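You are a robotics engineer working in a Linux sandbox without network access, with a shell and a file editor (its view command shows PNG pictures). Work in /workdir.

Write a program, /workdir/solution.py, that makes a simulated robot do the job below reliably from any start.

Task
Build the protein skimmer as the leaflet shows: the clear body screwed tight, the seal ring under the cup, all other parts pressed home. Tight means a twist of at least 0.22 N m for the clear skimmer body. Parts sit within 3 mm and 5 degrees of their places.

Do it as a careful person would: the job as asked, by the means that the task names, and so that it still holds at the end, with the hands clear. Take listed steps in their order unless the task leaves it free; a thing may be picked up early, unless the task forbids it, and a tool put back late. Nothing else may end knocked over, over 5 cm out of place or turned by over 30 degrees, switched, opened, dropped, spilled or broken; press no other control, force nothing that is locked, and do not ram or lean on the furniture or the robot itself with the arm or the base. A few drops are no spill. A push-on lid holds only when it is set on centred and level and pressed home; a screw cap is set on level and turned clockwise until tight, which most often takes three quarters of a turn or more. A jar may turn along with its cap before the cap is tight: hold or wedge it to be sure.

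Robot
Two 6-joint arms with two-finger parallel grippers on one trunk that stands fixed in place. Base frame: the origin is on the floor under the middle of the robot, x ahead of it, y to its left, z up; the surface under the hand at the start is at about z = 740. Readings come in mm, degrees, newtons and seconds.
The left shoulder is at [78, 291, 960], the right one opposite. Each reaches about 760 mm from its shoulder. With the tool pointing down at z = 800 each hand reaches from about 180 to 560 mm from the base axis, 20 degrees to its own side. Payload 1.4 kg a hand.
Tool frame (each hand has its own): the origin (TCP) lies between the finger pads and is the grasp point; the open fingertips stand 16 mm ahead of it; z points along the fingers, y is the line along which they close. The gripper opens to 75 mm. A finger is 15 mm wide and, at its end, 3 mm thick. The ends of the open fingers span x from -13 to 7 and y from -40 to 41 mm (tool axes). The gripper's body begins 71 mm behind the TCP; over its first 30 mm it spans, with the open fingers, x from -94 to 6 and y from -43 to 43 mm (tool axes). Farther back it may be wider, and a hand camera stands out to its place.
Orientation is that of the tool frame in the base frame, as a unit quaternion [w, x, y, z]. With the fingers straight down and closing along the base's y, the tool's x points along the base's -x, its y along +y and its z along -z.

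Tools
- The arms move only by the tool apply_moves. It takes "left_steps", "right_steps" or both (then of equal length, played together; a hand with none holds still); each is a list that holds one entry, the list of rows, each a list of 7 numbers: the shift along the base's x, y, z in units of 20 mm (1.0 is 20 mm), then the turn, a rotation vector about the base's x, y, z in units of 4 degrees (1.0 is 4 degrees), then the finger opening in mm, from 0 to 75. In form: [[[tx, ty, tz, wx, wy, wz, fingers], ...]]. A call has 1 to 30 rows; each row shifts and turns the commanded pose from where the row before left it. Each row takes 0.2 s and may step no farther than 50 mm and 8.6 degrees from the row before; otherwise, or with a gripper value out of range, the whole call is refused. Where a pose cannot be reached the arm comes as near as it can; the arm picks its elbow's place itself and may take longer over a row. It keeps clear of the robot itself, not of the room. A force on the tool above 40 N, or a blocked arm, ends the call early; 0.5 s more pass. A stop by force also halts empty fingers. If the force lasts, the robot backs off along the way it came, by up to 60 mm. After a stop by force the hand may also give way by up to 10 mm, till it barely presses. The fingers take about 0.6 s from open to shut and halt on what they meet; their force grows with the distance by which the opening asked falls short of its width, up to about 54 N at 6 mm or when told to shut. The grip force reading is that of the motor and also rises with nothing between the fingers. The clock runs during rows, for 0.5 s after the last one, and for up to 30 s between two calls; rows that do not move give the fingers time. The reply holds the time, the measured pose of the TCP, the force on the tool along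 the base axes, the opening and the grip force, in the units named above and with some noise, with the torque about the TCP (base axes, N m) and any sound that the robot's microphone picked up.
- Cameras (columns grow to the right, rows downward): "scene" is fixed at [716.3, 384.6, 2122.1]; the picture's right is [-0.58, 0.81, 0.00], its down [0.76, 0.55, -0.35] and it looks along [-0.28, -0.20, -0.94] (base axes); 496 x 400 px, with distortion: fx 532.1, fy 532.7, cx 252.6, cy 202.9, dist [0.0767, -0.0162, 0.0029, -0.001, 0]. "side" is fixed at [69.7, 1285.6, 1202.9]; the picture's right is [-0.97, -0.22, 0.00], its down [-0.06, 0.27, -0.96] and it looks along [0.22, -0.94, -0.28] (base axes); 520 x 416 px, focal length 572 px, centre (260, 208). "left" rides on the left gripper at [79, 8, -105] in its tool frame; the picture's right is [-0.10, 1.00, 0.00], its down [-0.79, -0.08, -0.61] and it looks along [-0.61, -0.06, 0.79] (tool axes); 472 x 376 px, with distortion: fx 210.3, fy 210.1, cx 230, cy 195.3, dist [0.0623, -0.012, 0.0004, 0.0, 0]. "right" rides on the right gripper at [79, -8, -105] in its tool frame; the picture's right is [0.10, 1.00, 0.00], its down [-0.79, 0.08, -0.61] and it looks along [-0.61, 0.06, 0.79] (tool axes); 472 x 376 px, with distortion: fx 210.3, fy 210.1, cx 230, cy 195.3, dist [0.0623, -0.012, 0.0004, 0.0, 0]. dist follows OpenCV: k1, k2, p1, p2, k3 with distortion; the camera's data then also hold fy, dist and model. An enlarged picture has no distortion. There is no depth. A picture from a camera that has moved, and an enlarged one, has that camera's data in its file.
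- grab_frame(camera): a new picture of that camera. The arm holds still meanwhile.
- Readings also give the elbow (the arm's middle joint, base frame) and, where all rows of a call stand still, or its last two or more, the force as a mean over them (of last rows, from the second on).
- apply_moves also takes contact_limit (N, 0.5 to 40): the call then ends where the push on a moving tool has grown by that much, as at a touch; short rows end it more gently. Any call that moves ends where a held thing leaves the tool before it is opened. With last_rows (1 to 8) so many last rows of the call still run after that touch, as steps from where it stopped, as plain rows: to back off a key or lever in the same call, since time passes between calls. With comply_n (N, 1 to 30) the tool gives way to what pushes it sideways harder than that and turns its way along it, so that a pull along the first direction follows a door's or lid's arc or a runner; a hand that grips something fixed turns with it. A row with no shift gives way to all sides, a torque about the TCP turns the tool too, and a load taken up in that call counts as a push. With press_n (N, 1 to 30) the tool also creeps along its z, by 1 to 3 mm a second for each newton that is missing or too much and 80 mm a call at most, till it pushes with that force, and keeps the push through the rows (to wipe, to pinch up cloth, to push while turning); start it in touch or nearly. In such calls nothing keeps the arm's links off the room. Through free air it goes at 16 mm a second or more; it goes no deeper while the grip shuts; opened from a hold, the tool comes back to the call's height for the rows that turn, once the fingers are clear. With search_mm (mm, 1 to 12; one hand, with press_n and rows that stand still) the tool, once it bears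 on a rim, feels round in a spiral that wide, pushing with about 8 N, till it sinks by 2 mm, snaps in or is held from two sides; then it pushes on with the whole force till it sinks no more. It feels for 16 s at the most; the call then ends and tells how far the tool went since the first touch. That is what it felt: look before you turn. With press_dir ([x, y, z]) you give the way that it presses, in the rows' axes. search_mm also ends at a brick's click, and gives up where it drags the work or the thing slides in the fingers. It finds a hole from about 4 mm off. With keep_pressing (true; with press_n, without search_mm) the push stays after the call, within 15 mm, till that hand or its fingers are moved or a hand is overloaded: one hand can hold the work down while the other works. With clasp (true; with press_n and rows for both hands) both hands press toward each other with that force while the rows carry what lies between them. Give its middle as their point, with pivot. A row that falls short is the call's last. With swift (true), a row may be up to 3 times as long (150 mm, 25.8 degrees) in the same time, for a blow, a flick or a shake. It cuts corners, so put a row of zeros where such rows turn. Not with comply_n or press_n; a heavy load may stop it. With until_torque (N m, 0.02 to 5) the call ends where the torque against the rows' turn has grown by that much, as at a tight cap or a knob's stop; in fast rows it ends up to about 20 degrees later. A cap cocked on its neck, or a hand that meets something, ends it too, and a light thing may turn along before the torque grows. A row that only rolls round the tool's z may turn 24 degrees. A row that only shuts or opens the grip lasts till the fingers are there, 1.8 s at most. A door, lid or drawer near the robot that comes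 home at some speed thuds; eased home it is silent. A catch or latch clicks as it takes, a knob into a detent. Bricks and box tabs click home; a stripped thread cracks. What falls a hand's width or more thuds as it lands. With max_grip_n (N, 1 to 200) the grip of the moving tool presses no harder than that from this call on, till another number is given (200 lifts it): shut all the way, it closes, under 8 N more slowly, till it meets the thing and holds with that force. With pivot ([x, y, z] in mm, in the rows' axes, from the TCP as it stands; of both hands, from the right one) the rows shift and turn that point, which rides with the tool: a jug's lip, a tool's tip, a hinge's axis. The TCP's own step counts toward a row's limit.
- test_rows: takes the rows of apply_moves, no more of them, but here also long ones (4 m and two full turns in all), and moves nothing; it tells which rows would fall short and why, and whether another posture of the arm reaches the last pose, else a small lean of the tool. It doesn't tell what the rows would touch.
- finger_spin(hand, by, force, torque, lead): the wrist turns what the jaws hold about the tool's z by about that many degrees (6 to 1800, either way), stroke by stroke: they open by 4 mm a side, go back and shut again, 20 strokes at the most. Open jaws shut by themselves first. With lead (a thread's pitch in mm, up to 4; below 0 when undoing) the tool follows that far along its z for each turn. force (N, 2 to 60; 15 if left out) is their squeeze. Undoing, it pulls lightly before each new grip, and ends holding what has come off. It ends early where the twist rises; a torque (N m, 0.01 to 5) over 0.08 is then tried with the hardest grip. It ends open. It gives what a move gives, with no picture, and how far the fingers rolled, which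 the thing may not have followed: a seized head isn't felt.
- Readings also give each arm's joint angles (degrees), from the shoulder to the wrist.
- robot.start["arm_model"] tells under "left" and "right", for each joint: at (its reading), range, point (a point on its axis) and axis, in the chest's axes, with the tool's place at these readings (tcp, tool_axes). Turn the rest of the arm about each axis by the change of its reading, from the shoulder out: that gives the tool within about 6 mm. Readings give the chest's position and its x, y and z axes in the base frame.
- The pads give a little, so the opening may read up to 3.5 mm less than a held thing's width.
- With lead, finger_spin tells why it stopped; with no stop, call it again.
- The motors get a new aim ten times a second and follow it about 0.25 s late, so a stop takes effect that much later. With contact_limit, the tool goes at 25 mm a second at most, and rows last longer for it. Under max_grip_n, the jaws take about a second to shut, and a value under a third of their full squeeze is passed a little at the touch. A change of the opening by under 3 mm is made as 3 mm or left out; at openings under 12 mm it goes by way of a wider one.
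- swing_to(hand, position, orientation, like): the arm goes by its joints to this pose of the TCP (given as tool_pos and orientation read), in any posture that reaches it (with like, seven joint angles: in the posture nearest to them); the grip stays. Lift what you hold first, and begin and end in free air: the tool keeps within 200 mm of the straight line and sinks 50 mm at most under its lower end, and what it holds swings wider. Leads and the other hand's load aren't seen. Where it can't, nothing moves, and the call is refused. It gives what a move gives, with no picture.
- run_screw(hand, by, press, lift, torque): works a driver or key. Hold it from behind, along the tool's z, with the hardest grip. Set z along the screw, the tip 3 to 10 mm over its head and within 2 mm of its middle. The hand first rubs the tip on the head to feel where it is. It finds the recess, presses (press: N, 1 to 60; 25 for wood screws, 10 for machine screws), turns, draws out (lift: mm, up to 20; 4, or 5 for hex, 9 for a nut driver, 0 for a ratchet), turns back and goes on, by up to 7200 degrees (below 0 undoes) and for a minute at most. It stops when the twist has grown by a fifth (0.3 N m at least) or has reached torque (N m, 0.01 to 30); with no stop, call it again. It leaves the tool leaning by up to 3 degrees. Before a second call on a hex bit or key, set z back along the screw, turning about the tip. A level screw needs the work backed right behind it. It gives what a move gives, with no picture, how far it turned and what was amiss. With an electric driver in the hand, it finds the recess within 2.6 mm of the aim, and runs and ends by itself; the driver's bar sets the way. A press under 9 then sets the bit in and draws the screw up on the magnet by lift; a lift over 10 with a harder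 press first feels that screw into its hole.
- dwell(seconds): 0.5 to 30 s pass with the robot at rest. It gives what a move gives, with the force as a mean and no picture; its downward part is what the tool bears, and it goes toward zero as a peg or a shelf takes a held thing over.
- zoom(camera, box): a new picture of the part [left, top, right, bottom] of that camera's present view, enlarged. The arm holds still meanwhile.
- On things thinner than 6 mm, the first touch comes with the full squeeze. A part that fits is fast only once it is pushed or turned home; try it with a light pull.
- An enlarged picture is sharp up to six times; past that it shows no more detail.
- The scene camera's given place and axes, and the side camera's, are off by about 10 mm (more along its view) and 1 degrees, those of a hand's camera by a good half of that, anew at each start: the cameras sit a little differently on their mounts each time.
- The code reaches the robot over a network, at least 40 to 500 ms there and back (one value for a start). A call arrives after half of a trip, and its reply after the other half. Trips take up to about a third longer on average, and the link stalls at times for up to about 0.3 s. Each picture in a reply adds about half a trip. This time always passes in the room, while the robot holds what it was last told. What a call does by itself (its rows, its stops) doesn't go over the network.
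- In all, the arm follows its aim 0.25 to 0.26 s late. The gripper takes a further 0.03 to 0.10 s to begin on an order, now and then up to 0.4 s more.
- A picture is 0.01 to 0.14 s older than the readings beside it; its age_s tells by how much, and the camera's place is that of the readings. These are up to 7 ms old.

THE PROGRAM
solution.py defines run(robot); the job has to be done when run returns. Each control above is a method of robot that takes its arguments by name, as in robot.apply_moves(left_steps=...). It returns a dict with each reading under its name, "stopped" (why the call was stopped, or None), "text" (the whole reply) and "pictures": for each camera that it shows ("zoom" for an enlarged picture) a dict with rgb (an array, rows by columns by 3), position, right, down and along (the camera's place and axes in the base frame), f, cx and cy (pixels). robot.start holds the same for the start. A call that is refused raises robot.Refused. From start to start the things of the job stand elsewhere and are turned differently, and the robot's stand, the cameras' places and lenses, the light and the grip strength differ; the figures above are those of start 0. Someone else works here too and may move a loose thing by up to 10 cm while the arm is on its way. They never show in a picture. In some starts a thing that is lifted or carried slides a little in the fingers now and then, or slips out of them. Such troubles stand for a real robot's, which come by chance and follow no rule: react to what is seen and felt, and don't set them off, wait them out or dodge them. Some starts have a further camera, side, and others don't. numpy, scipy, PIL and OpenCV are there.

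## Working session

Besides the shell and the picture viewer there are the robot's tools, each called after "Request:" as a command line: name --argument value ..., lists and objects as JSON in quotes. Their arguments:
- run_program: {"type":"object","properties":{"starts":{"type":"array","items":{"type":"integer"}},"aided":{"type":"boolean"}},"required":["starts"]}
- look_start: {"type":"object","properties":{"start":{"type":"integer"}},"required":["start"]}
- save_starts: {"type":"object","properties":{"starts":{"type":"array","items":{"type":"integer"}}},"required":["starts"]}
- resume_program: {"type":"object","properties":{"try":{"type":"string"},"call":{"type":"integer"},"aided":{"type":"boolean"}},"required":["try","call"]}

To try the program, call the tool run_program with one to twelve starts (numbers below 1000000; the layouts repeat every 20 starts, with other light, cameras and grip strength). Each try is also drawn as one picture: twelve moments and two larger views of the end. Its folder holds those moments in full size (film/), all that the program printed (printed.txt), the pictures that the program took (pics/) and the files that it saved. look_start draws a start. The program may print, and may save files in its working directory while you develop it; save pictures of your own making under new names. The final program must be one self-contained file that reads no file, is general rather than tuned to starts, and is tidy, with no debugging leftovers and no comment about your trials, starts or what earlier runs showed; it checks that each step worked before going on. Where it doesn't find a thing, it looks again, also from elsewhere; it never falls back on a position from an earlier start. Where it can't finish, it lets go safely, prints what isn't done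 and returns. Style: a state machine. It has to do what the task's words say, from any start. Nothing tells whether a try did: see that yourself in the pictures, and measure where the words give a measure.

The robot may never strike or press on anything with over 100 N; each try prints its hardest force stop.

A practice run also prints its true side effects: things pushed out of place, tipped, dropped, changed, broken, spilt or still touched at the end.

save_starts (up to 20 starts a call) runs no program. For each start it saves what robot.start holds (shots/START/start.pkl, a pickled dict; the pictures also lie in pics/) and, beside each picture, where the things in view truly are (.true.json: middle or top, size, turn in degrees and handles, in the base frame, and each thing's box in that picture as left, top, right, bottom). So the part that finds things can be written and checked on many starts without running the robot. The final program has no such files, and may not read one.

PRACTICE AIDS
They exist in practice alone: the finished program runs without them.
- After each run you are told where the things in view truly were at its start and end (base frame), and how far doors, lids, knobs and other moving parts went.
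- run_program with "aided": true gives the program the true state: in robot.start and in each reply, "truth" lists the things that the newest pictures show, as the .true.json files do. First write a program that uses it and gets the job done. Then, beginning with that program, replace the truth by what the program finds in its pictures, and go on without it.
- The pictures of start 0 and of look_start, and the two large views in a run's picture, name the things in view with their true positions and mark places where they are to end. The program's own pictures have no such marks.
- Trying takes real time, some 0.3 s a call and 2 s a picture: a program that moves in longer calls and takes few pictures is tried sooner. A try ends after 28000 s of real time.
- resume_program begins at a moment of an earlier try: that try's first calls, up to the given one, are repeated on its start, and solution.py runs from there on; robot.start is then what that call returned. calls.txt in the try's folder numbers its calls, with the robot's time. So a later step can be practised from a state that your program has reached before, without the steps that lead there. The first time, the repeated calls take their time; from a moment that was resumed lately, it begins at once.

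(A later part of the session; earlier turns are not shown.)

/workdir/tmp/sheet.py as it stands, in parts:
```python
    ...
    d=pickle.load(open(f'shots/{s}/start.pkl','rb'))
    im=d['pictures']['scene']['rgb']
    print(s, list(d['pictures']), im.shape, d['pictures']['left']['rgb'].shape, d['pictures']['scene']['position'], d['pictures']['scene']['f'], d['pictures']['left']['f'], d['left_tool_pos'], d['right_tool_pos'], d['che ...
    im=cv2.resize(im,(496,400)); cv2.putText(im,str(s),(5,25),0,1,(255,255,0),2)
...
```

View /workdir/tmp/sheet0.png

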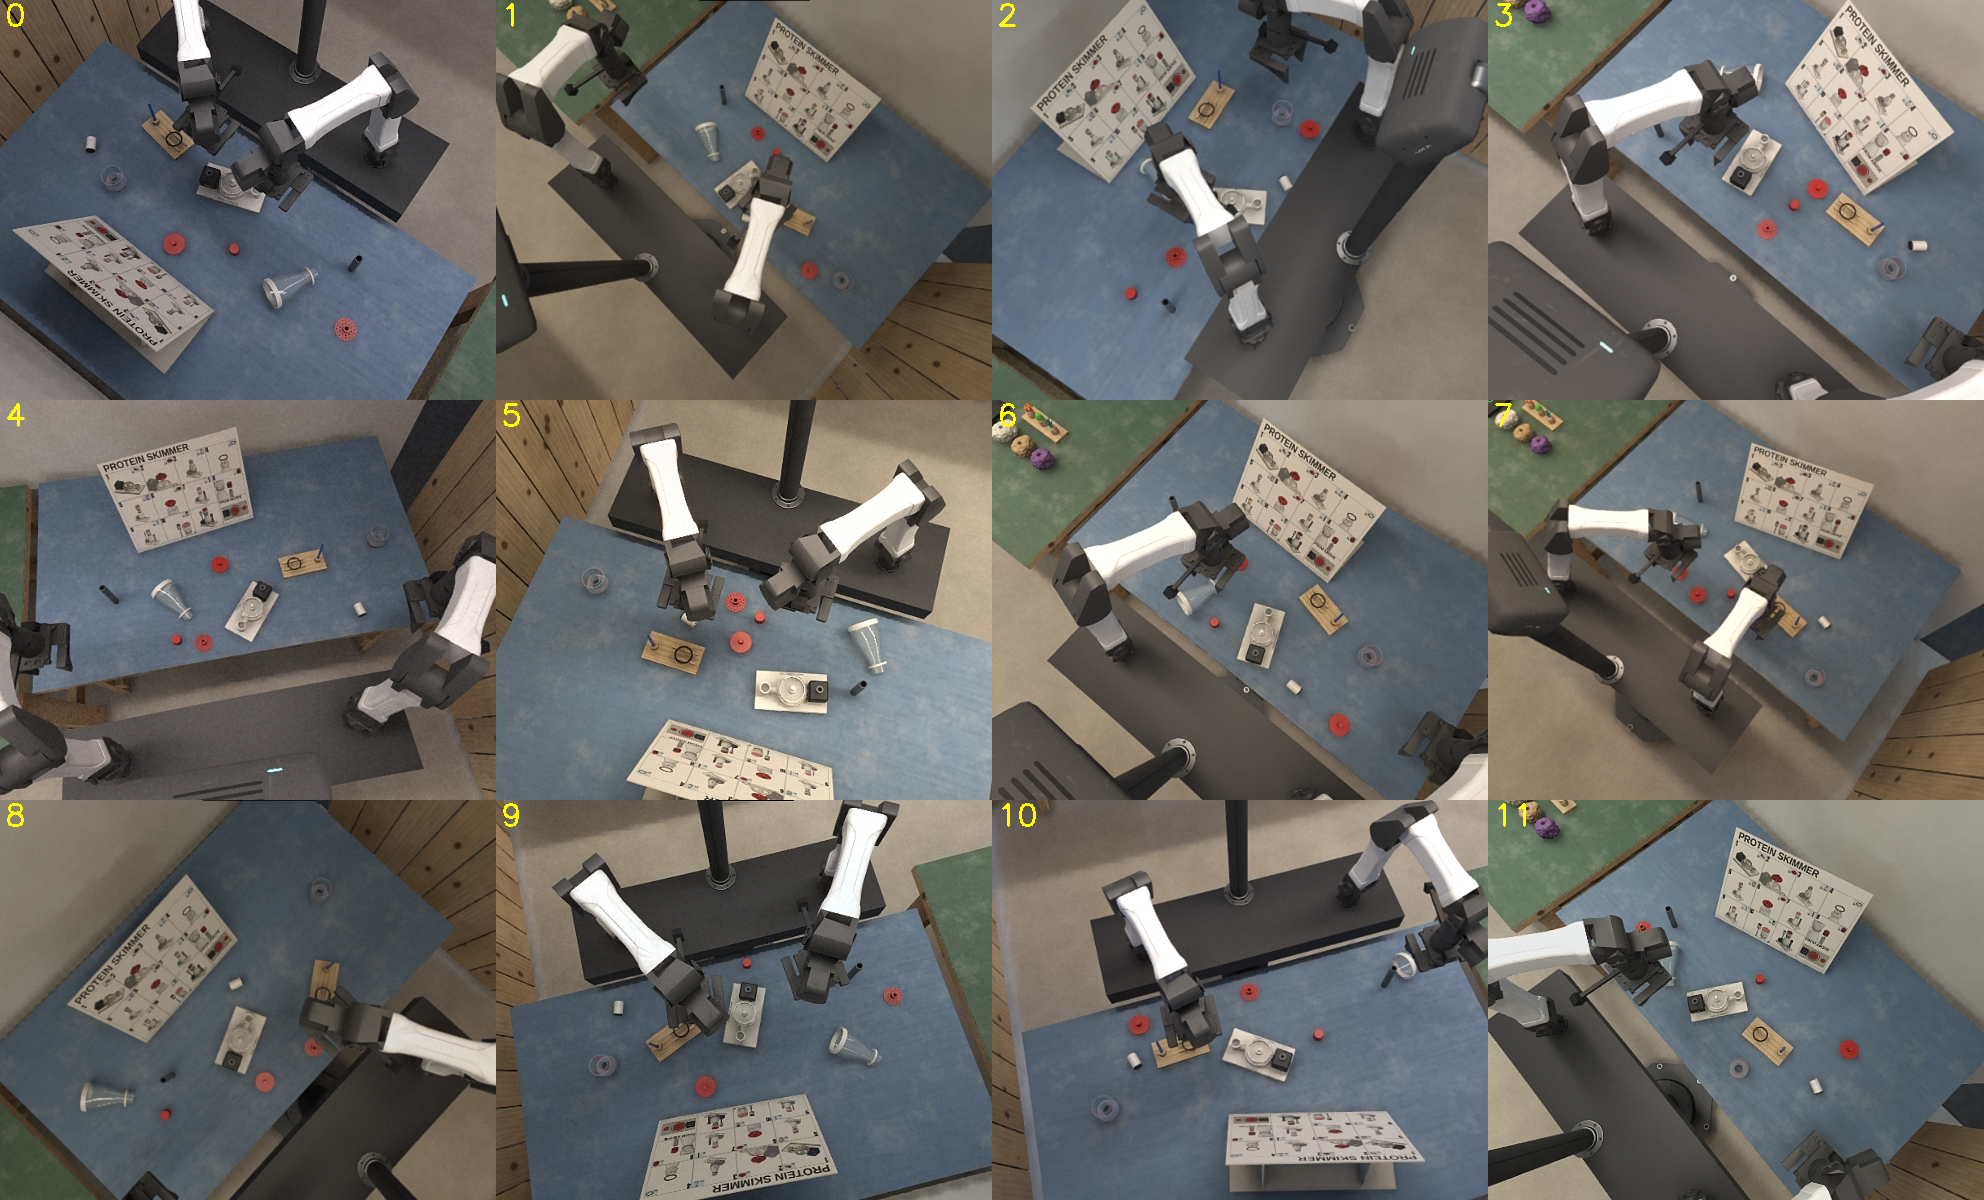

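View /workdir/tmp/sheet1.png

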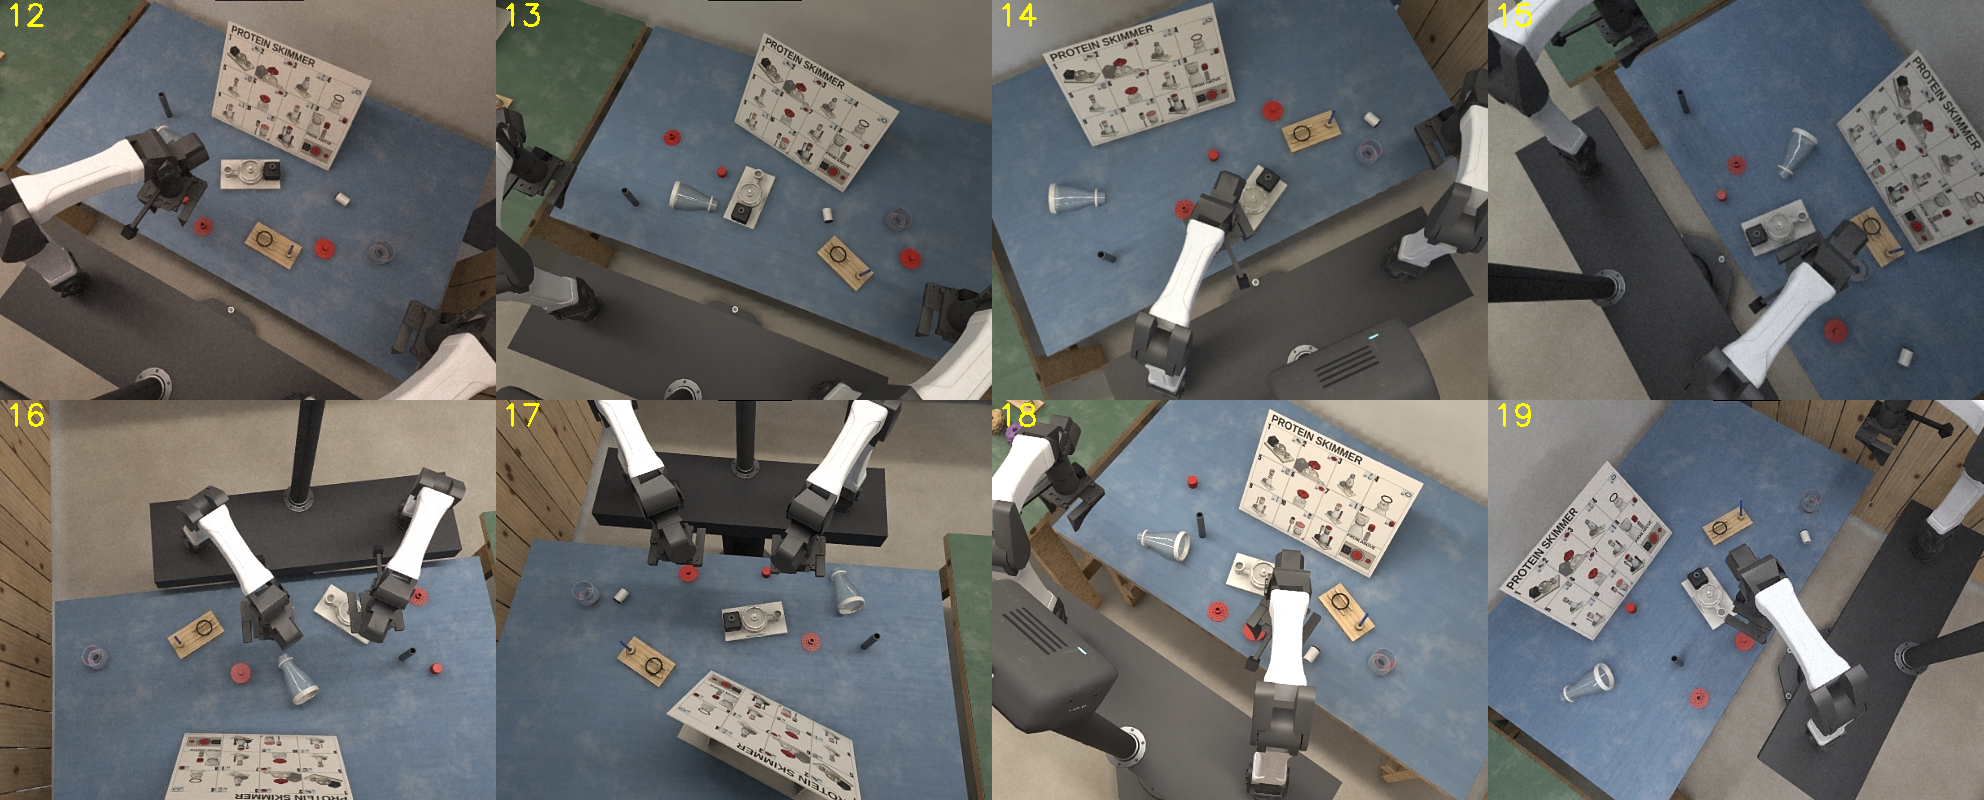

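```bash
cd /workdir; cat > solution.py <<'E'
import numpy as np, cv2, pickle
def proj(p,X):
    d=np.asarray(X,float)-p['position']
    z=d@p['along']
    return p['cx']+p['f']*(d@p['right'])/z, p['cy']+p['f']*(d@p['down'])/z
def run(robot):
    print([m for m in dir(robot) if not m.startswith('_')])
    s=robot.start
    print(s.keys())
    def z(cam,box,name):
        r=robot.zoom(camera=cam,box=[int(b) for b in box])
        p=r['pictures']['zoom']
        print(name,box,{k:(v if k!='rgb' else v.shape) for k,v in p.items()}, r.get('time_s'))
        cv2.imwrite(name+'.png',p['rgb'][:,:,::-1])
        return r
    r=z('scene',[90,20,270,160],'leaf')
    print(r['text'], r.keys())
    z('scene',[95,30,185,110],'leaf1')
    z('scene',[165,25,255,105],'leaf2')
    z('scene',[105,80,195,160],'leaf3')
    z('scene',[175,65,265,145],'leaf4')
    print(s['truth'])
    tr=s['truth']
    if isinstance(tr,dict): tr=tr.get('things',tr)
    for t in tr:
        for cam in ['scene','side']:
            u,v=proj(s['pictures'][cam],t['centre'])
            h=42 if cam=='scene' else 44
            try: z(cam,[u-h,v-h,u+h,v+h],cam+'_'+t['name'].replace(' ','_'))
            except Exception as e: print(e)
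E
```

```text
(no output)
```

Request:
run_program --starts '[4]' --aided true

```text
start 4: the program ran to its end; ended at 8 s after 25 calls; force stops 0; side effects: none; picture: runs/002_start4/film.png
truly, at the start (base frame, mm): skimmer base middle [433.0, -98.0, 773.0], turned 140.0 degrees; black seal ring middle [568.0, -265.0, 761.0], turned -86.0 degrees; red bubble plate middle [357.0, 70.0, 750.0], turned 113.0 degrees; clear skimmer body middle [495.0, 140.0, 773.0], turned -146.0 degrees; collection cup middle [610.0, -559.0, 771.0], turned 111.0 degrees; red cup lid middle [616.0, -19.0, 753.0], turned 91.0 degrees; grey drain pipe middle [546.0, 332.0, 797.0], turned -74.0 degrees; red level knob middle [377.0, 150.0, 754.0], turned 29.0 degrees; blue air tube middle [573.0, -347.0, 800.0], turned -86.0 degrees; white air muffler middle [374.0, -437.0, 753.0], turned -169.0 degrees
truly, at the end (base frame, mm): skimmer base middle [433.0, -98.0, 773.0], turned 140.0 degrees; black seal ring middle [568.0, -265.0, 761.0], turned -86.0 degrees; red bubble plate middle [357.0, 70.0, 750.0], turned 113.0 degrees; clear skimmer body middle [495.0, 140.0, 773.0], turned -146.0 degrees; collection cup middle [610.0, -559.0, 771.0], turned 111.0 degrees; red cup lid middle [616.0, -19.0, 753.0], turned 91.0 degrees; grey drain pipe middle [546.0, 332.0, 797.0], turned -74.0 degrees; red level knob middle [377.0, 150.0, 754.0], turned 29.0 degrees; blue air tube middle [573.0, -347.0, 800.0], turned -86.0 degrees; white air muffler middle [374.0, -437.0, 753.0], turned -169.0 degrees
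e
425 is not a number from 0 to 416
scene_red_level_knob [np.float64(135.41903935653215), np.float64(201.68620030347995), np.float64(219.41903935653215), np.float64(285.68620030347995)] {'position': array([  63.9,  -28.5, 1848.1]), 'right': array([-0.1847, -0.9828,  0.    ]), 'down': array([-0.9203,  0.173 , -0.3508]), 'along': array([ 0.3447, -0.0648, -0.9365]), 'f': 1707.0, 'cx': 602.1, 'cy': 9.4, 'age_s': 0.057, 'rgb': (394, 496, 3)} None
side_red_level_knob [np.float64(297.08807156662226), np.float64(264.5332021183612), np.float64(385.08807156662226), np.float64(352.5332021183612)] {'position': array([ 564.9,  815.1, 1309.5]), 'right': array([-0.9966,  0.0825,  0.    ]), 'down': array([ 0.0394,  0.4759, -0.8786]), 'along': array([-0.0725, -0.8756, -0.4775]), 'f': 2493.8, 'cx': -122.9, 'cy': -264.7, 'age_s': 0.086, 'rgb': (416, 520, 3)} None
scene_blue_air_tube [np.float64(277.784675820642), np.float64(113.05526513843142), np.float64(361.784675820642), np.float64(197.05526513843142)] {'position': array([  63.9,  -28.5, 1848.1]), 'right': array([-0.1847, -0.9828,  0.    ]), 'down': array([-0.9203,  0.173 , -0.3508]), 'along': array([ 0.3447, -0.0648, -0.9365]), 'f': 1702.1, 'cx': -63.5, 'cy': 421.8, 'age_s': 0.058, 'rgb': (394, 496, 3)} None
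side_blue_air_tube [np.float64(172.49111794545163), np.float64(120.01736012452167), np.float64(260.4911179454516), np.float64(208.01736012452167)] {'position': array([ 564.9,  815.1, 1309.5]), 'right': array([-0.9966,  0.0825,  0.    ]), 'down': array([ 0.0394,  0.4759, -0.8786]), 'along': array([-0.0725, -0.8756, -0.4775]), 'f': 2493.8, 'cx': 468.0, 'cy': 416.0, 'age_s': 0.097, 'rgb': (416, 520, 3)} None
scene_white_air_muffler [np.float64(317.9054996412101), np.float64(169.66204159805486), np.float64(401.9054996412101), np.float64(253.66204159805486)] {'position': array([  63.9,  -28.5, 1848.1]), 'right': array([-0.1847, -0.9828,  0.    ]), 'down': array([-0.9203,  0.173 , -0.3508]), 'along': array([ 0.3447, -0.0648, -0.9365]), 'f': 1703.6, 'cx': -249.5, 'cy': 159.5, 'age_s': 0.078, 'rgb': (394, 496, 3)} None
side_white_air_muffler [np.float64(249.33620560073007), np.float64(120.11988835283552), np.float64(337.33620560073007), np.float64(208.11988835283552)] {'position': array([ 564.9,  815.1, 1309.5]), 'right': array([-0.9966,  0.0825,  0.    ]), 'down': array([ 0.0394,  0.4759, -0.8786]), 'along': array([-0.0725, -0.8756, -0.4775]), 'f': 2493.8, 'cx': 104.0, 'cy': 416.0, 'age_s': 0.05, 'rgb': (416, 520, 3)} None
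```

```bash
cd /workdir; ls runs/002_start4 runs/002_start4/pics | head -100; head -c 5000 runs/002_start4/printed.txt; cd runs/002_start4; python3 -c "
import cv2,numpy as np
ims=[cv2.imread(f'leaf{i}.png') for i in (1,2,3,4)]
ims=[cv2.resize(i,None,fx=1.8,fy=1.8,interpolation=cv2.INTER_CUBIC) for i in ims]
cv2.imwrite('../../tmp/leaf.png',np.vstack([np.hstack(ims[:2]),np.hstack(ims[2:])]))
"
```

```text
runs/002_start4:
calls.txt
film
film.png
leaf.png
leaf1.png
leaf2.png
leaf3.png
leaf4.png
pics
printed.txt
scene_black_seal_ring.png
scene_blue_air_tube.png
scene_clear_skimmer_body.png
scene_collection_cup.png
scene_grey_drain_pipe.png
scene_red_bubble_plate.png
scene_red_cup_lid.png
scene_red_level_knob.png
scene_skimmer_base.png
scene_white_air_muffler.png
side_black_seal_ring.png
side_blue_air_tube.png
side_clear_skimmer_body.png
side_collection_cup.png
side_red_bubble_plate.png
side_red_cup_lid.png
side_red_level_knob.png
side_skimmer_base.png
side_white_air_muffler.png
solution.py

runs/002_start4/pics:
000_left.json
000_left.png
000_right.json
000_right.png
000_scene.json
000_scene.png
000_side.json
000_side.png
001_zoom.json
001_zoom.png
002_zoom.json
002_zoom.png
003_zoom.json
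003_zoom.png
004_zoom.json
004_zoom.png
005_zoom.json
005_zoom.png
006_zoom.json
006_zoom.png
007_zoom.json
007_zoom.png
008_zoom.json
008_zoom.png
009_zoom.json
009_zoom.png
010_zoom.json
010_zoom.png
011_zoom.json
011_zoom.png
012_zoom.json
012_zoom.png
013_zoom.json
013_zoom.png
014_zoom.json
014_zoom.png
015_zoom.json
015_zoom.png
016_zoom.json
016_zoom.png
018_zoom.json
018_zoom.png
019_zoom.json
019_zoom.png
020_zoom.json
020_zoom.png
021_zoom.json
021_zoom.png
022_zoom.json
022_zoom.png
023_zoom.json
023_zoom.png
024_zoom.json
024_zoom.png
025_zoom.json
025_zoom.png
['Refused', 'start']
dict_keys(['stopped', 'text', 'time_s', 'left_tool_pos', 'left_orientation', 'left_ft_force', 'left_ft_torque', 'left_width', 'left_grasp_force', 'left_joint angles', 'left_elbow', 'right_tool_pos', 'right_orientation', 'right_ft_force', 'right_ft_torque', 'right_width', 'right_grasp_force', 'right_joint angles', 'right_elbow', 'chest position', 'chest axes', 'truth', 'pictures', 'arm_model'])
leaf [90, 20, 270, 160] {'position': array([  63.9,  -28.5, 1848.1]), 'right': array([-0.1847, -0.9828,  0.    ]), 'down': array([-0.9203,  0.173 , -0.3508]), 'along': array([ 0.3447, -0.0648, -0.9365]), 'f': 1010.0, 'cx': 447.3, 'cy': 508.1, 'age_s': 0.051, 'rgb': (394, 496, 3)} None
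2.80 times; it has an f, cx and cy of its own dict_keys(['stopped', 'text', '2.80 times; it has an f, cx and cy of its own', 'truth', 'pictures'])
leaf1 [95, 30, 185, 110] {'position': array([  63.9,  -28.5, 1848.1]), 'right': array([-0.1847, -0.9828,  0.    ]), 'down': array([-0.9203,  0.173 , -0.3508]), 'along': array([ 0.3447, -0.0648, -0.9365]), 'f': 1808.0, 'cx': 801.4, 'cy': 851.6, 'age_s': 0.114, 'rgb': (394, 496, 3)} None
leaf2 [165, 25, 255, 105] {'position': array([  63.9,  -28.5, 1848.1]), 'right': array([-0.1847, -0.9828,  0.    ]), 'down': array([-0.9203,  0.173 , -0.3508]), 'along': array([ 0.3447, -0.0648, -0.9365]), 'f': 1817.2, 'cx': 460.2, 'cy': 882.2, 'age_s': 0.052, 'rgb': (394, 496, 3)} None
leaf3 [105, 80, 195, 160] {'position': array([  63.9,  -28.5, 1848.1]), 'right': array([-0.1847, -0.9828,  0.    ]), 'down': array([-0.9203,  0.173 , -0.3508]), 'along': array([ 0.3447, -0.0648, -0.9365]), 'f': 1795.1, 'cx': 751.4, 'cy': 605.0, 'age_s': 0.114, 'rgb': (394, 496, 3)} None
leaf4 [175, 65, 265, 145] {'position': array([  63.9,  -28.5, 1848.1]), 'right': array([-0.1847, -0.9828,  0.    ]), 'down': array([-0.9203,  0.173 , -0.3508]), 'along': array([ 0.3447, -0.0648, -0.9365]), 'f': 1802.5, 'cx': 409.5, 'cy': 681.7, 'age_s': 0.052, 'rgb': (394, 496, 3)} None
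[{'name': 'skimmer base', 'centre': [433.0, -98.0, 773.0], 'size': [184.0, 100.0, 66.0], 'yaw': 140.0, 'tilt': 0, 'foot_top_z': [740.0, 806.0]}, {'name': 'black seal ring', 'centre': [568.0, -265.0, 761.0], 'size': [48.0, 48.0, 4.0], 'yaw': -86.0, 'tilt': 0, 'foot_top_z': [759.0, 763.0]}, {'name': 'red bubble plate', 'centre': [357.0, 70.0, 750.0], 'size': [56.0, 56.0, 20.0], 'yaw': 113.0, 'tilt': 0, 'foot_top_z': [740.0, 760.0]}, {'name': 'clear skimmer body', 'centre': [495.0, 140.0, 773.0], 'size': [78.0, 78.0, 135.0], 'yaw': -146.0, 'tilt': 100, 'foot_top_z': [723.0, 823.0]}, {'name': 'collection cup', 'centre': [610.0, -559.0, 771.0], 'size': [59.0, 59.0, 62.0], 'yaw': 111.0, 'tilt': 0, 'foot_top_z': [740.0, 802.0]}, {'name': 'red cup lid', 'centre': [616.0, -19.0, 753.0], 'size': [59.0, 59.0, 26.0], 'yaw': 91.0, 'tilt': 0, 'foot_top_z': [740.0, 766.0]}, {'name': 'grey drain pipe', 'centre': [546.0, 332.0, 797.0], 'size': [20.0, 20.0, 115.0], 'yaw': -74.0, 'tilt': 0, 'foot_top_z': [740.0, 855.0]}, {'name': 'red level knob', 'centre': [377.0, 150.0, 754.0], 'size': [28.0, 28.0, 27.0], 'yaw': 29.0, 'tilt': 0, 'foot_top_z': [740.0, 767.0]}, {'name': 'blue air tube', 'centre': [573.0, -347.0, 800.0], 'size': [8.0, 8.0, 100.0], 'yaw': -86.0, 'tilt': 0, 'foot_top_z': [750.0, 850.0]}, {'name': 'white air muffler', 'centre': [374.0, -437.0, 753.0], 'size': [26.0, 26.0, 42.0], 'yaw': -169.0, 'tilt': 90, 'foot_top_z': [740.0, 766.0]}]
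scene_skimmer_base [np.float64(210.64183357200835), np.float64(168.97250218679056), np.float64(294.64183357200835), np.float64(252.97250218679056)] {'position': array([  63.9,  -28.5, 1848.1]), 'right': array([-0.1847, -0.9828,  0.    ]), 'down': array([-0.9203,  0.173 , -0.3508]), 'along': array([ 0.3447, -0.0648, -0.9365]), 'f': 1700.4, 'cx': 250.5, 'cy': 164.1, 'age_s': 0.057, 'rgb': (394, 496, 3)} None
side_skimmer_base [np.float64(243.79034502225602), np.float64(179.66168410632957), np.float64(331.790345022256), np.float64(267.6616841063296)] {'position': array([ 564.9,  815.1, 1309.5]), 'right': array([-0.9966,  0.0825,  0.    ]), 'down': array([ 0.0394,  0.4759, -0.8786]), 'along': array([-0.0725, -0.8756, -0.4775]), 'f': 2493.8, 'cx': 132.4, 'cy': 137.1, 'age_s': 0.097, 'rgb': (416, 520, 3)} None
scene_black_seal_ring [np.float64(252.29968890143772), np.float64(123.9417559183365), np.float64(336.2996889014377), np.float64(207.9417559183365)] {'position': array([  63.9,  -28.5, 1848.1]), 'right': array([-0.1847, -0.9828,  0.    ]), 'down': array([-0.9203,  0.173 , -0.3508]), 'along': array([ 0.3447, -0.0648, -0.9365]), 'f': 1700.4, 'cx': 53.6, 'cy': 374.8, 'age_s': 0.078, 'rgb': (394, 496, 3)} None
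side_black_seal_ring [np.float64(175.72047030197191), np.float64(150.0261729361085), np.float64(263.7204703019719), np.float64(238.0261729361085)] {'position': array([ 564.9,  815.1, 1309.5]), 'right': array([-0.9966,  0.0825,  0.    ]), 'down': array([ 0.0394,  0.4759, -0.8786]), 'along': array([-0.0725, -0.8756, -0.
```

View /workdir/tmp/leaf.png

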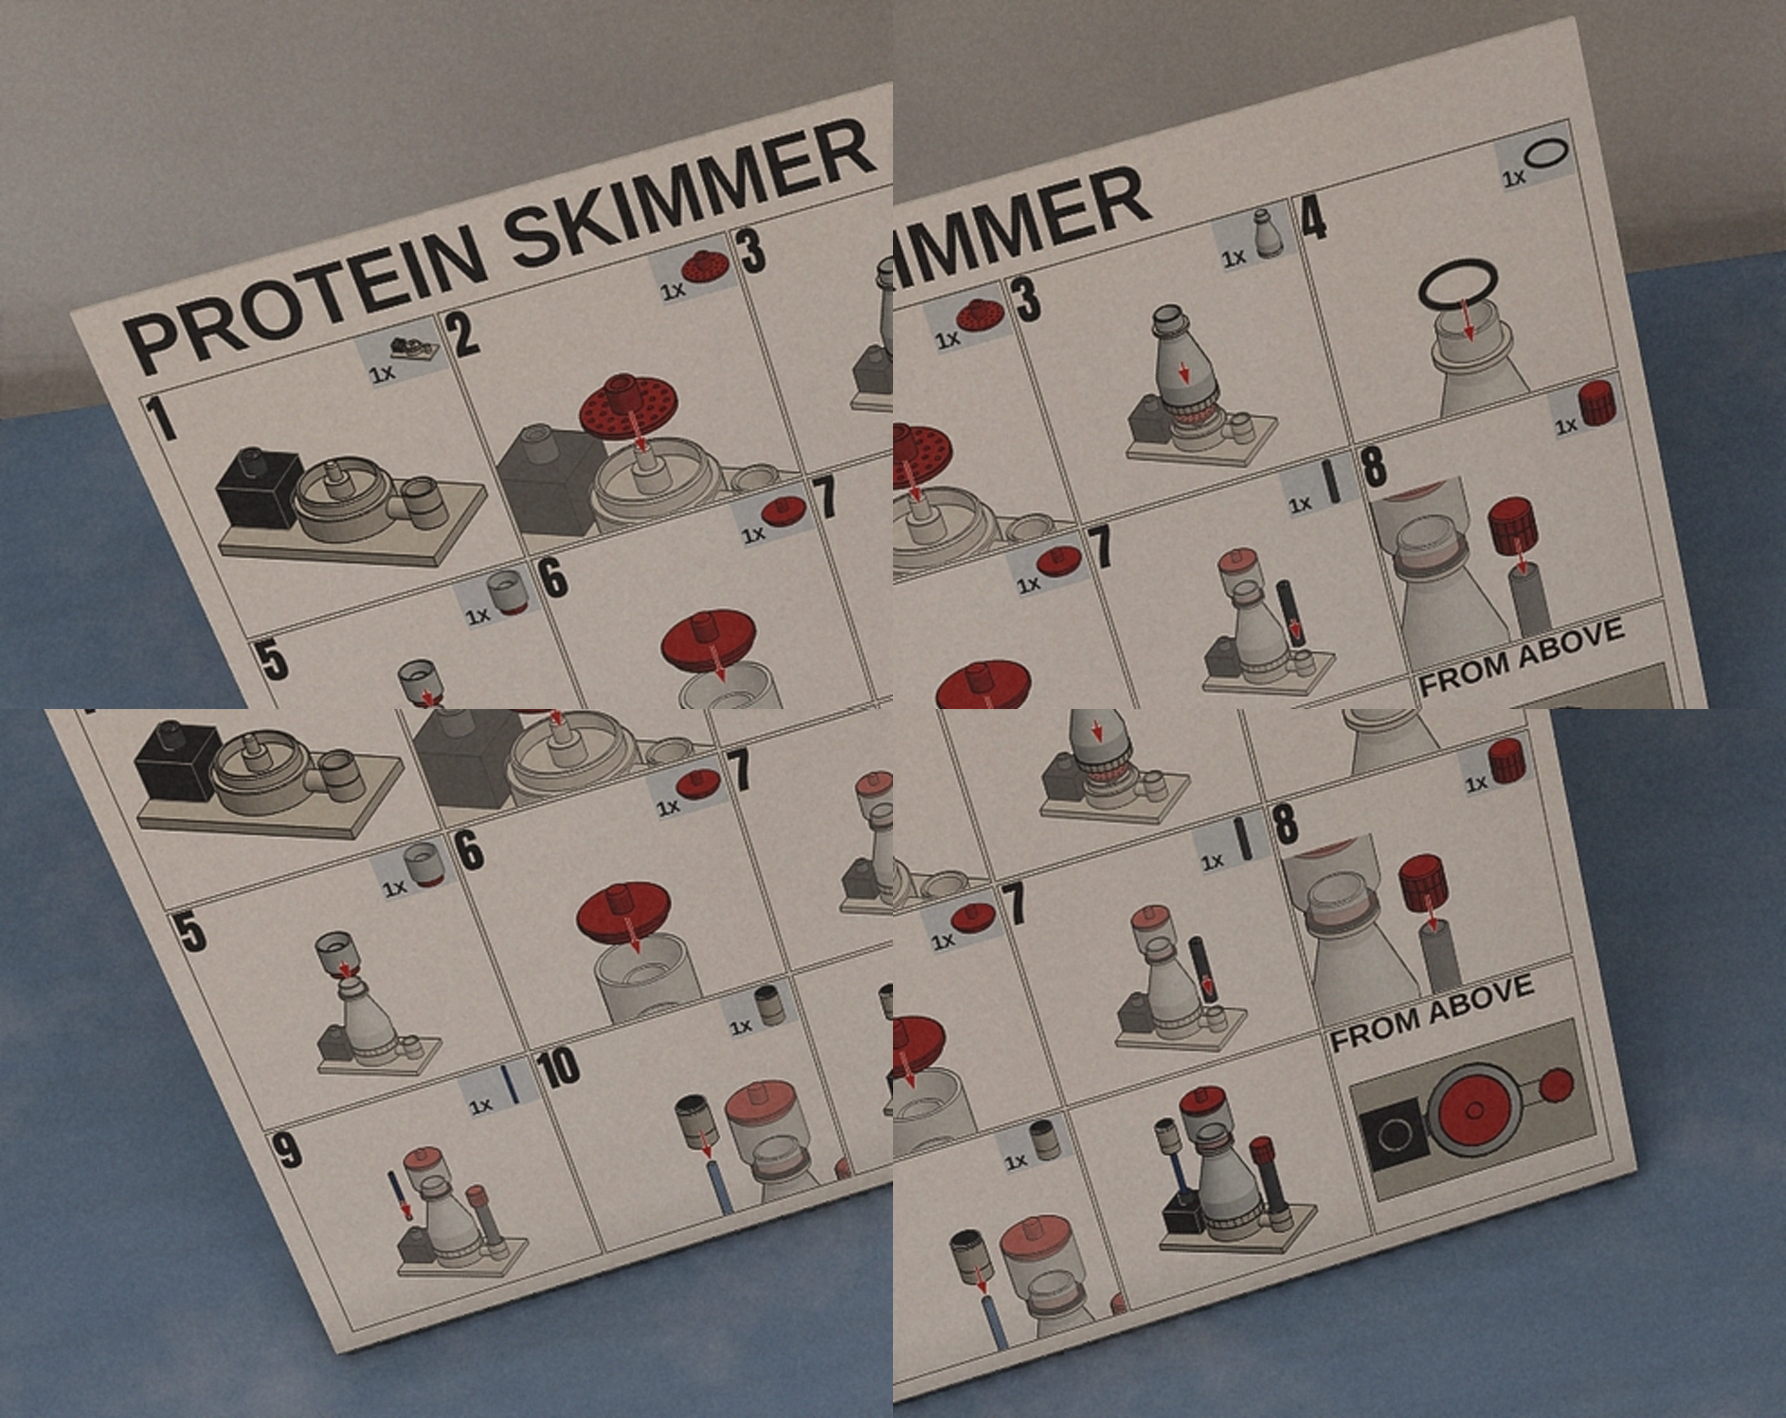

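```bash
cd /workdir/runs/002_start4; python3 -c "
import cv2,numpy as np,glob
fs=sorted(glob.glob('side_*.png'))
ims=[cv2.imread(f) for f in fs]
cv2.imwrite('../../tmp/a.png',np.vstack([np.hstack(ims[i*3:i*3+3]) for i in range(3)]))
fs=sorted(glob.glob('scene_*.png'))
ims=[cv2.imread(f) for f in fs]; ims+= [ims[0]*0]*2
cv2.imwrite('../../tmp/b.png',np.vstack([np.hstack(ims[i*4:i*4+4]) for i in range(3)]))
"
```

```text
(no output)
```

View /workdir/tmp/a.png

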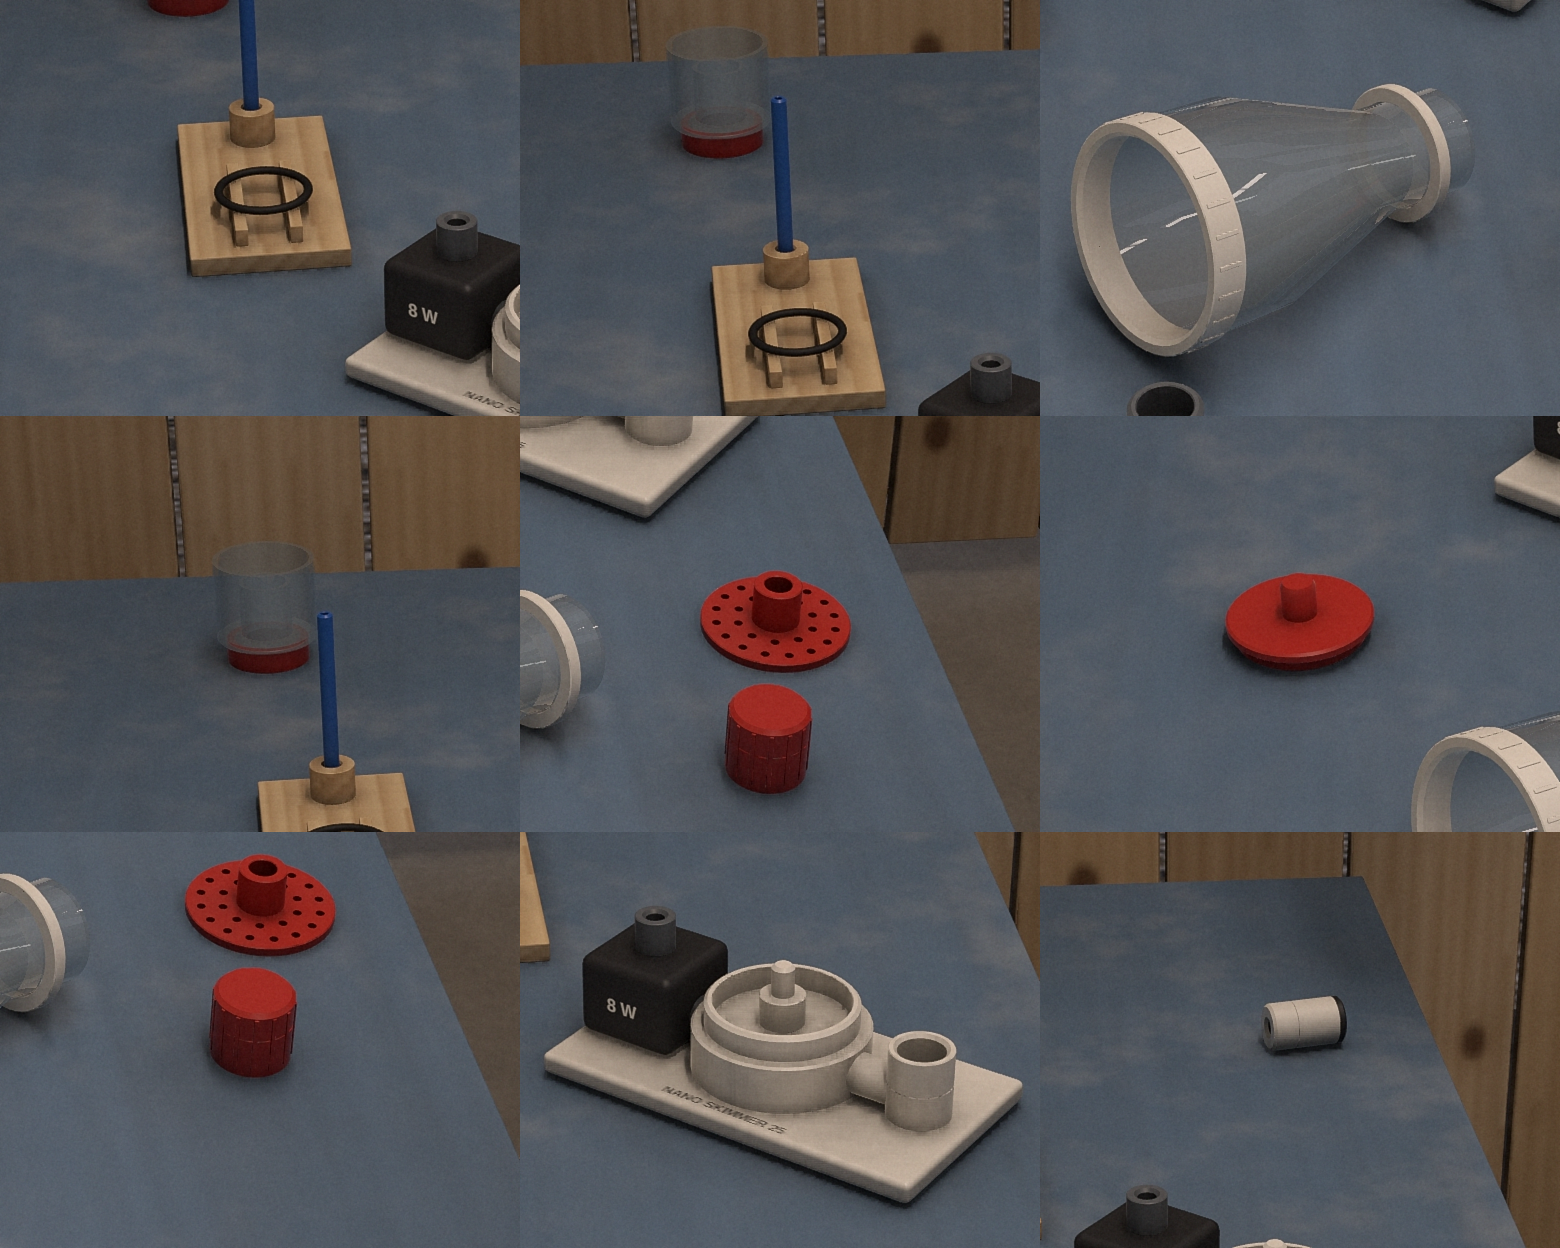

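View /workdir/tmp/b.png

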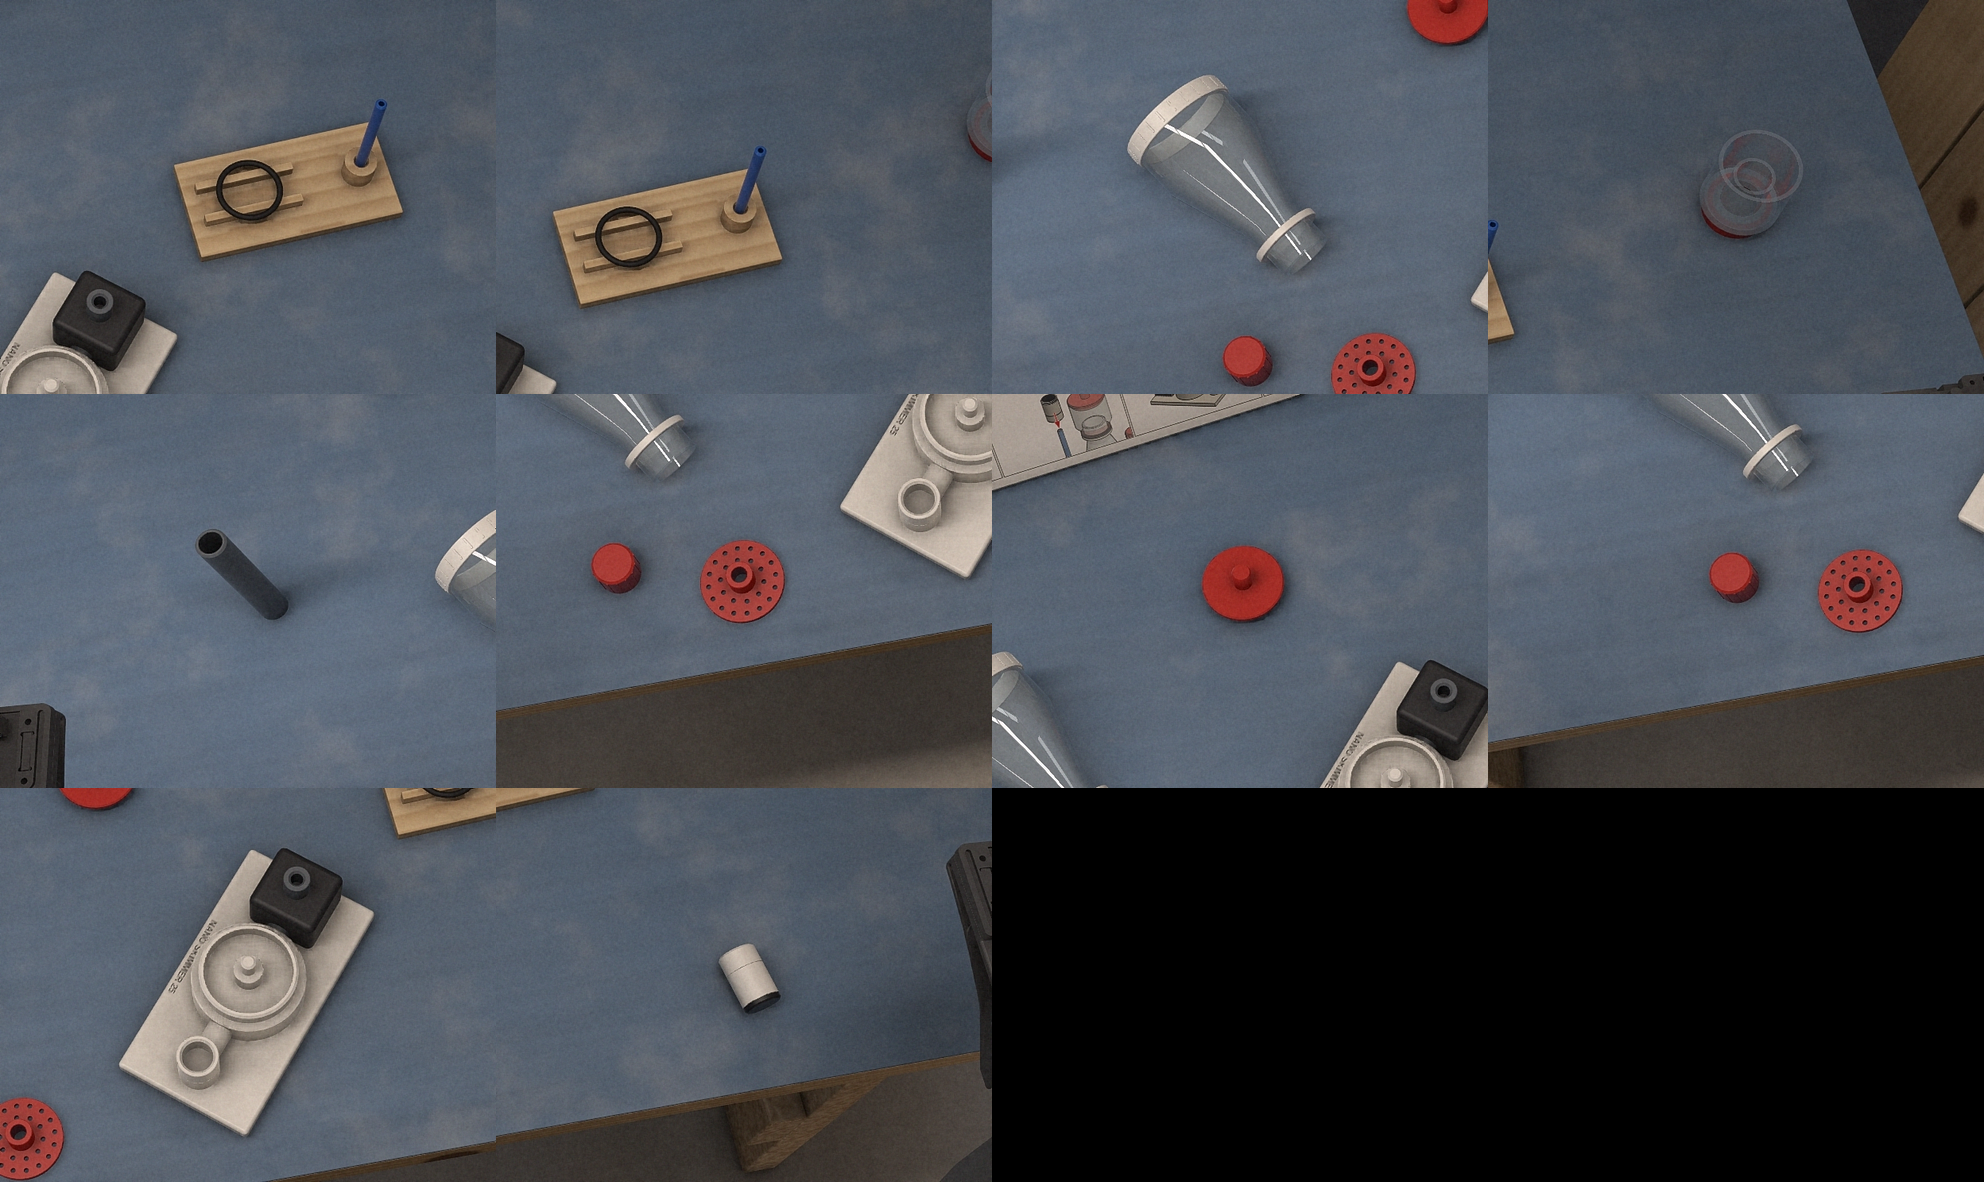

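View /workdir/runs/002_start4/film.png

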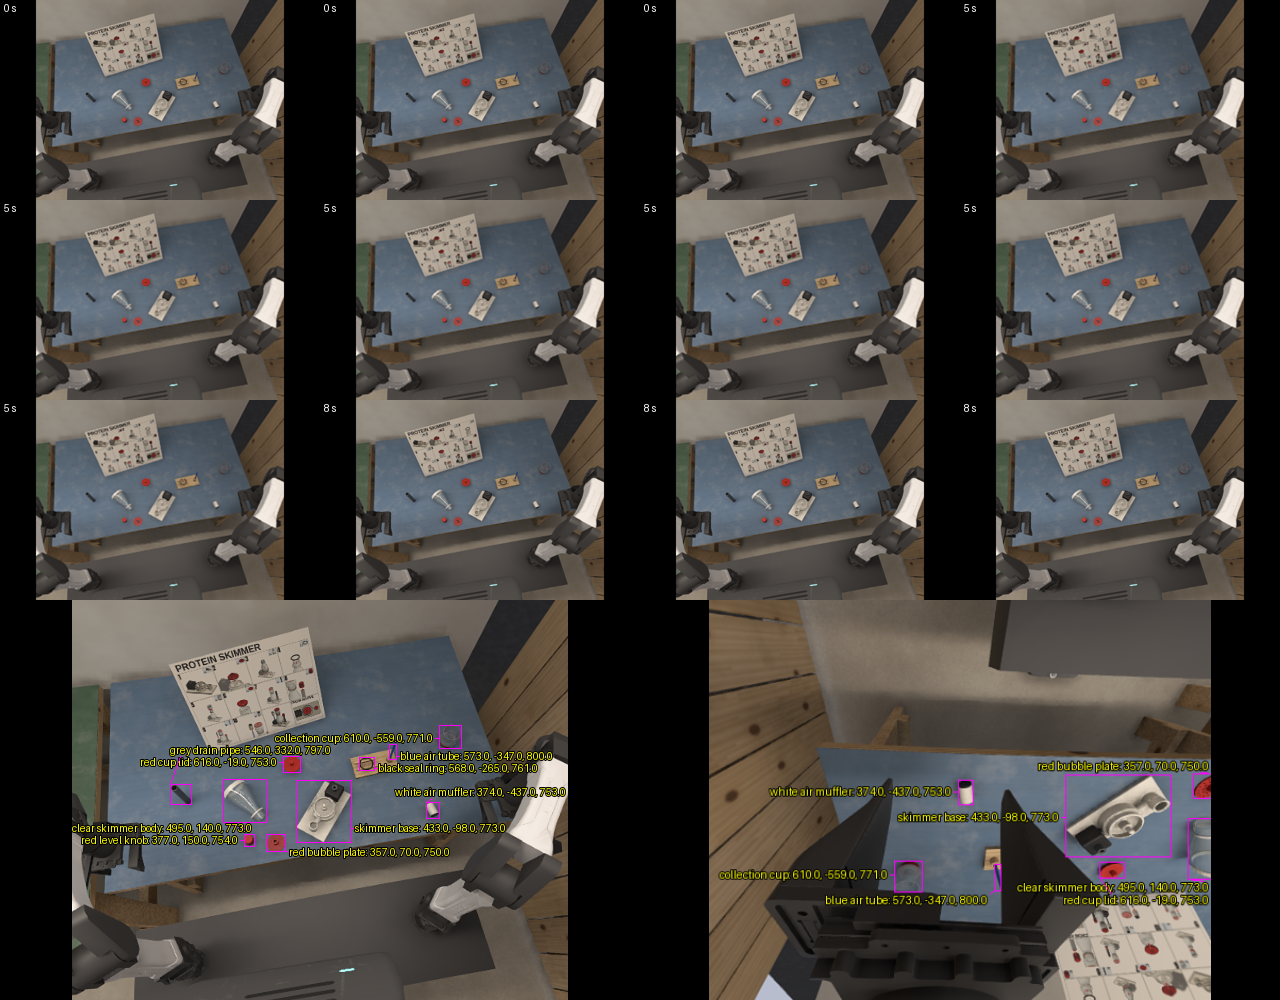

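```bash
cd /workdir; cat > solution.py <<'E'
import numpy as np, cv2, pickle, time
def run(robot):
    s=robot.start
    def mv(rows,hand='left',**k):
        t=time.time()
        r=robot.apply_moves(**{hand+'_steps':[rows]},**k)
        print(round(time.time()-t,2),r['time_s'],r[hand+'_tool_pos'],r[hand+'_orientation'],r[hand+'_joint angles'],r[hand+'_ft_force'],r['stopped'],list(r.get('pictures',{})))
        return r
    print(s['left_tool_pos'])
    r=mv([[0,0,0,0,0,0,75]])
    print(r['text']); print(type(r['pictures']), {k:type(v) for k,v in r['pictures'].items()})
    r=mv([[1,0,0,0,0,0,75]]*5)
    r=mv([[0,0,0,0,0,0,75]]*3)
    r=mv([[0,0,-1,0,0,0,75]]*4)
    r=mv([[0,0,0,0,0,0,75]]*3)
    for i in range(6): r=mv([[0,0,.1,0,0,0,75]])
    for i in range(6): r=mv([[0,0.1,0,0,0,0,75]])
    for i in range(6): r=mv([[0,-0.1,0,0,0,0,75]])
    for i in range(6): r=mv([[-0.1,0,0,0,0,0,75]])
    for i in range(4): r=mv([[0,0,0,0.25,0,0,75]])
    t=time.time(); r=robot.dwell(seconds=0.5); print(time.time()-t, r['text'])
    t=time.time(); r=robot.test_rows(left_steps=[[[20,0,0,0,0,0,75]]]); print(time.time()-t, r)
    t=time.time(); r=robot.grab_frame(camera='left'); print(time.time()-t, r['text'], r.keys())
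    t=time.time(); r=robot.zoom(camera='left',box=[100,100,300,260]); print(time.time()-t, r['text'], r.keys())
    t=time.time(); r=robot.swing_to(hand='left',position=[400,300,950],orientation=[0,0,1,0]); print(time.time()-t, r['text'], r.keys())
    r=mv([[0,0,0,0,0,0,75]]*3)
    r=mv([[0,0,0,0,0,0,40]]*3)
    r=mv([[0,0,0,0,0,0,0]]*3)
E
```

```text
(no output)
```

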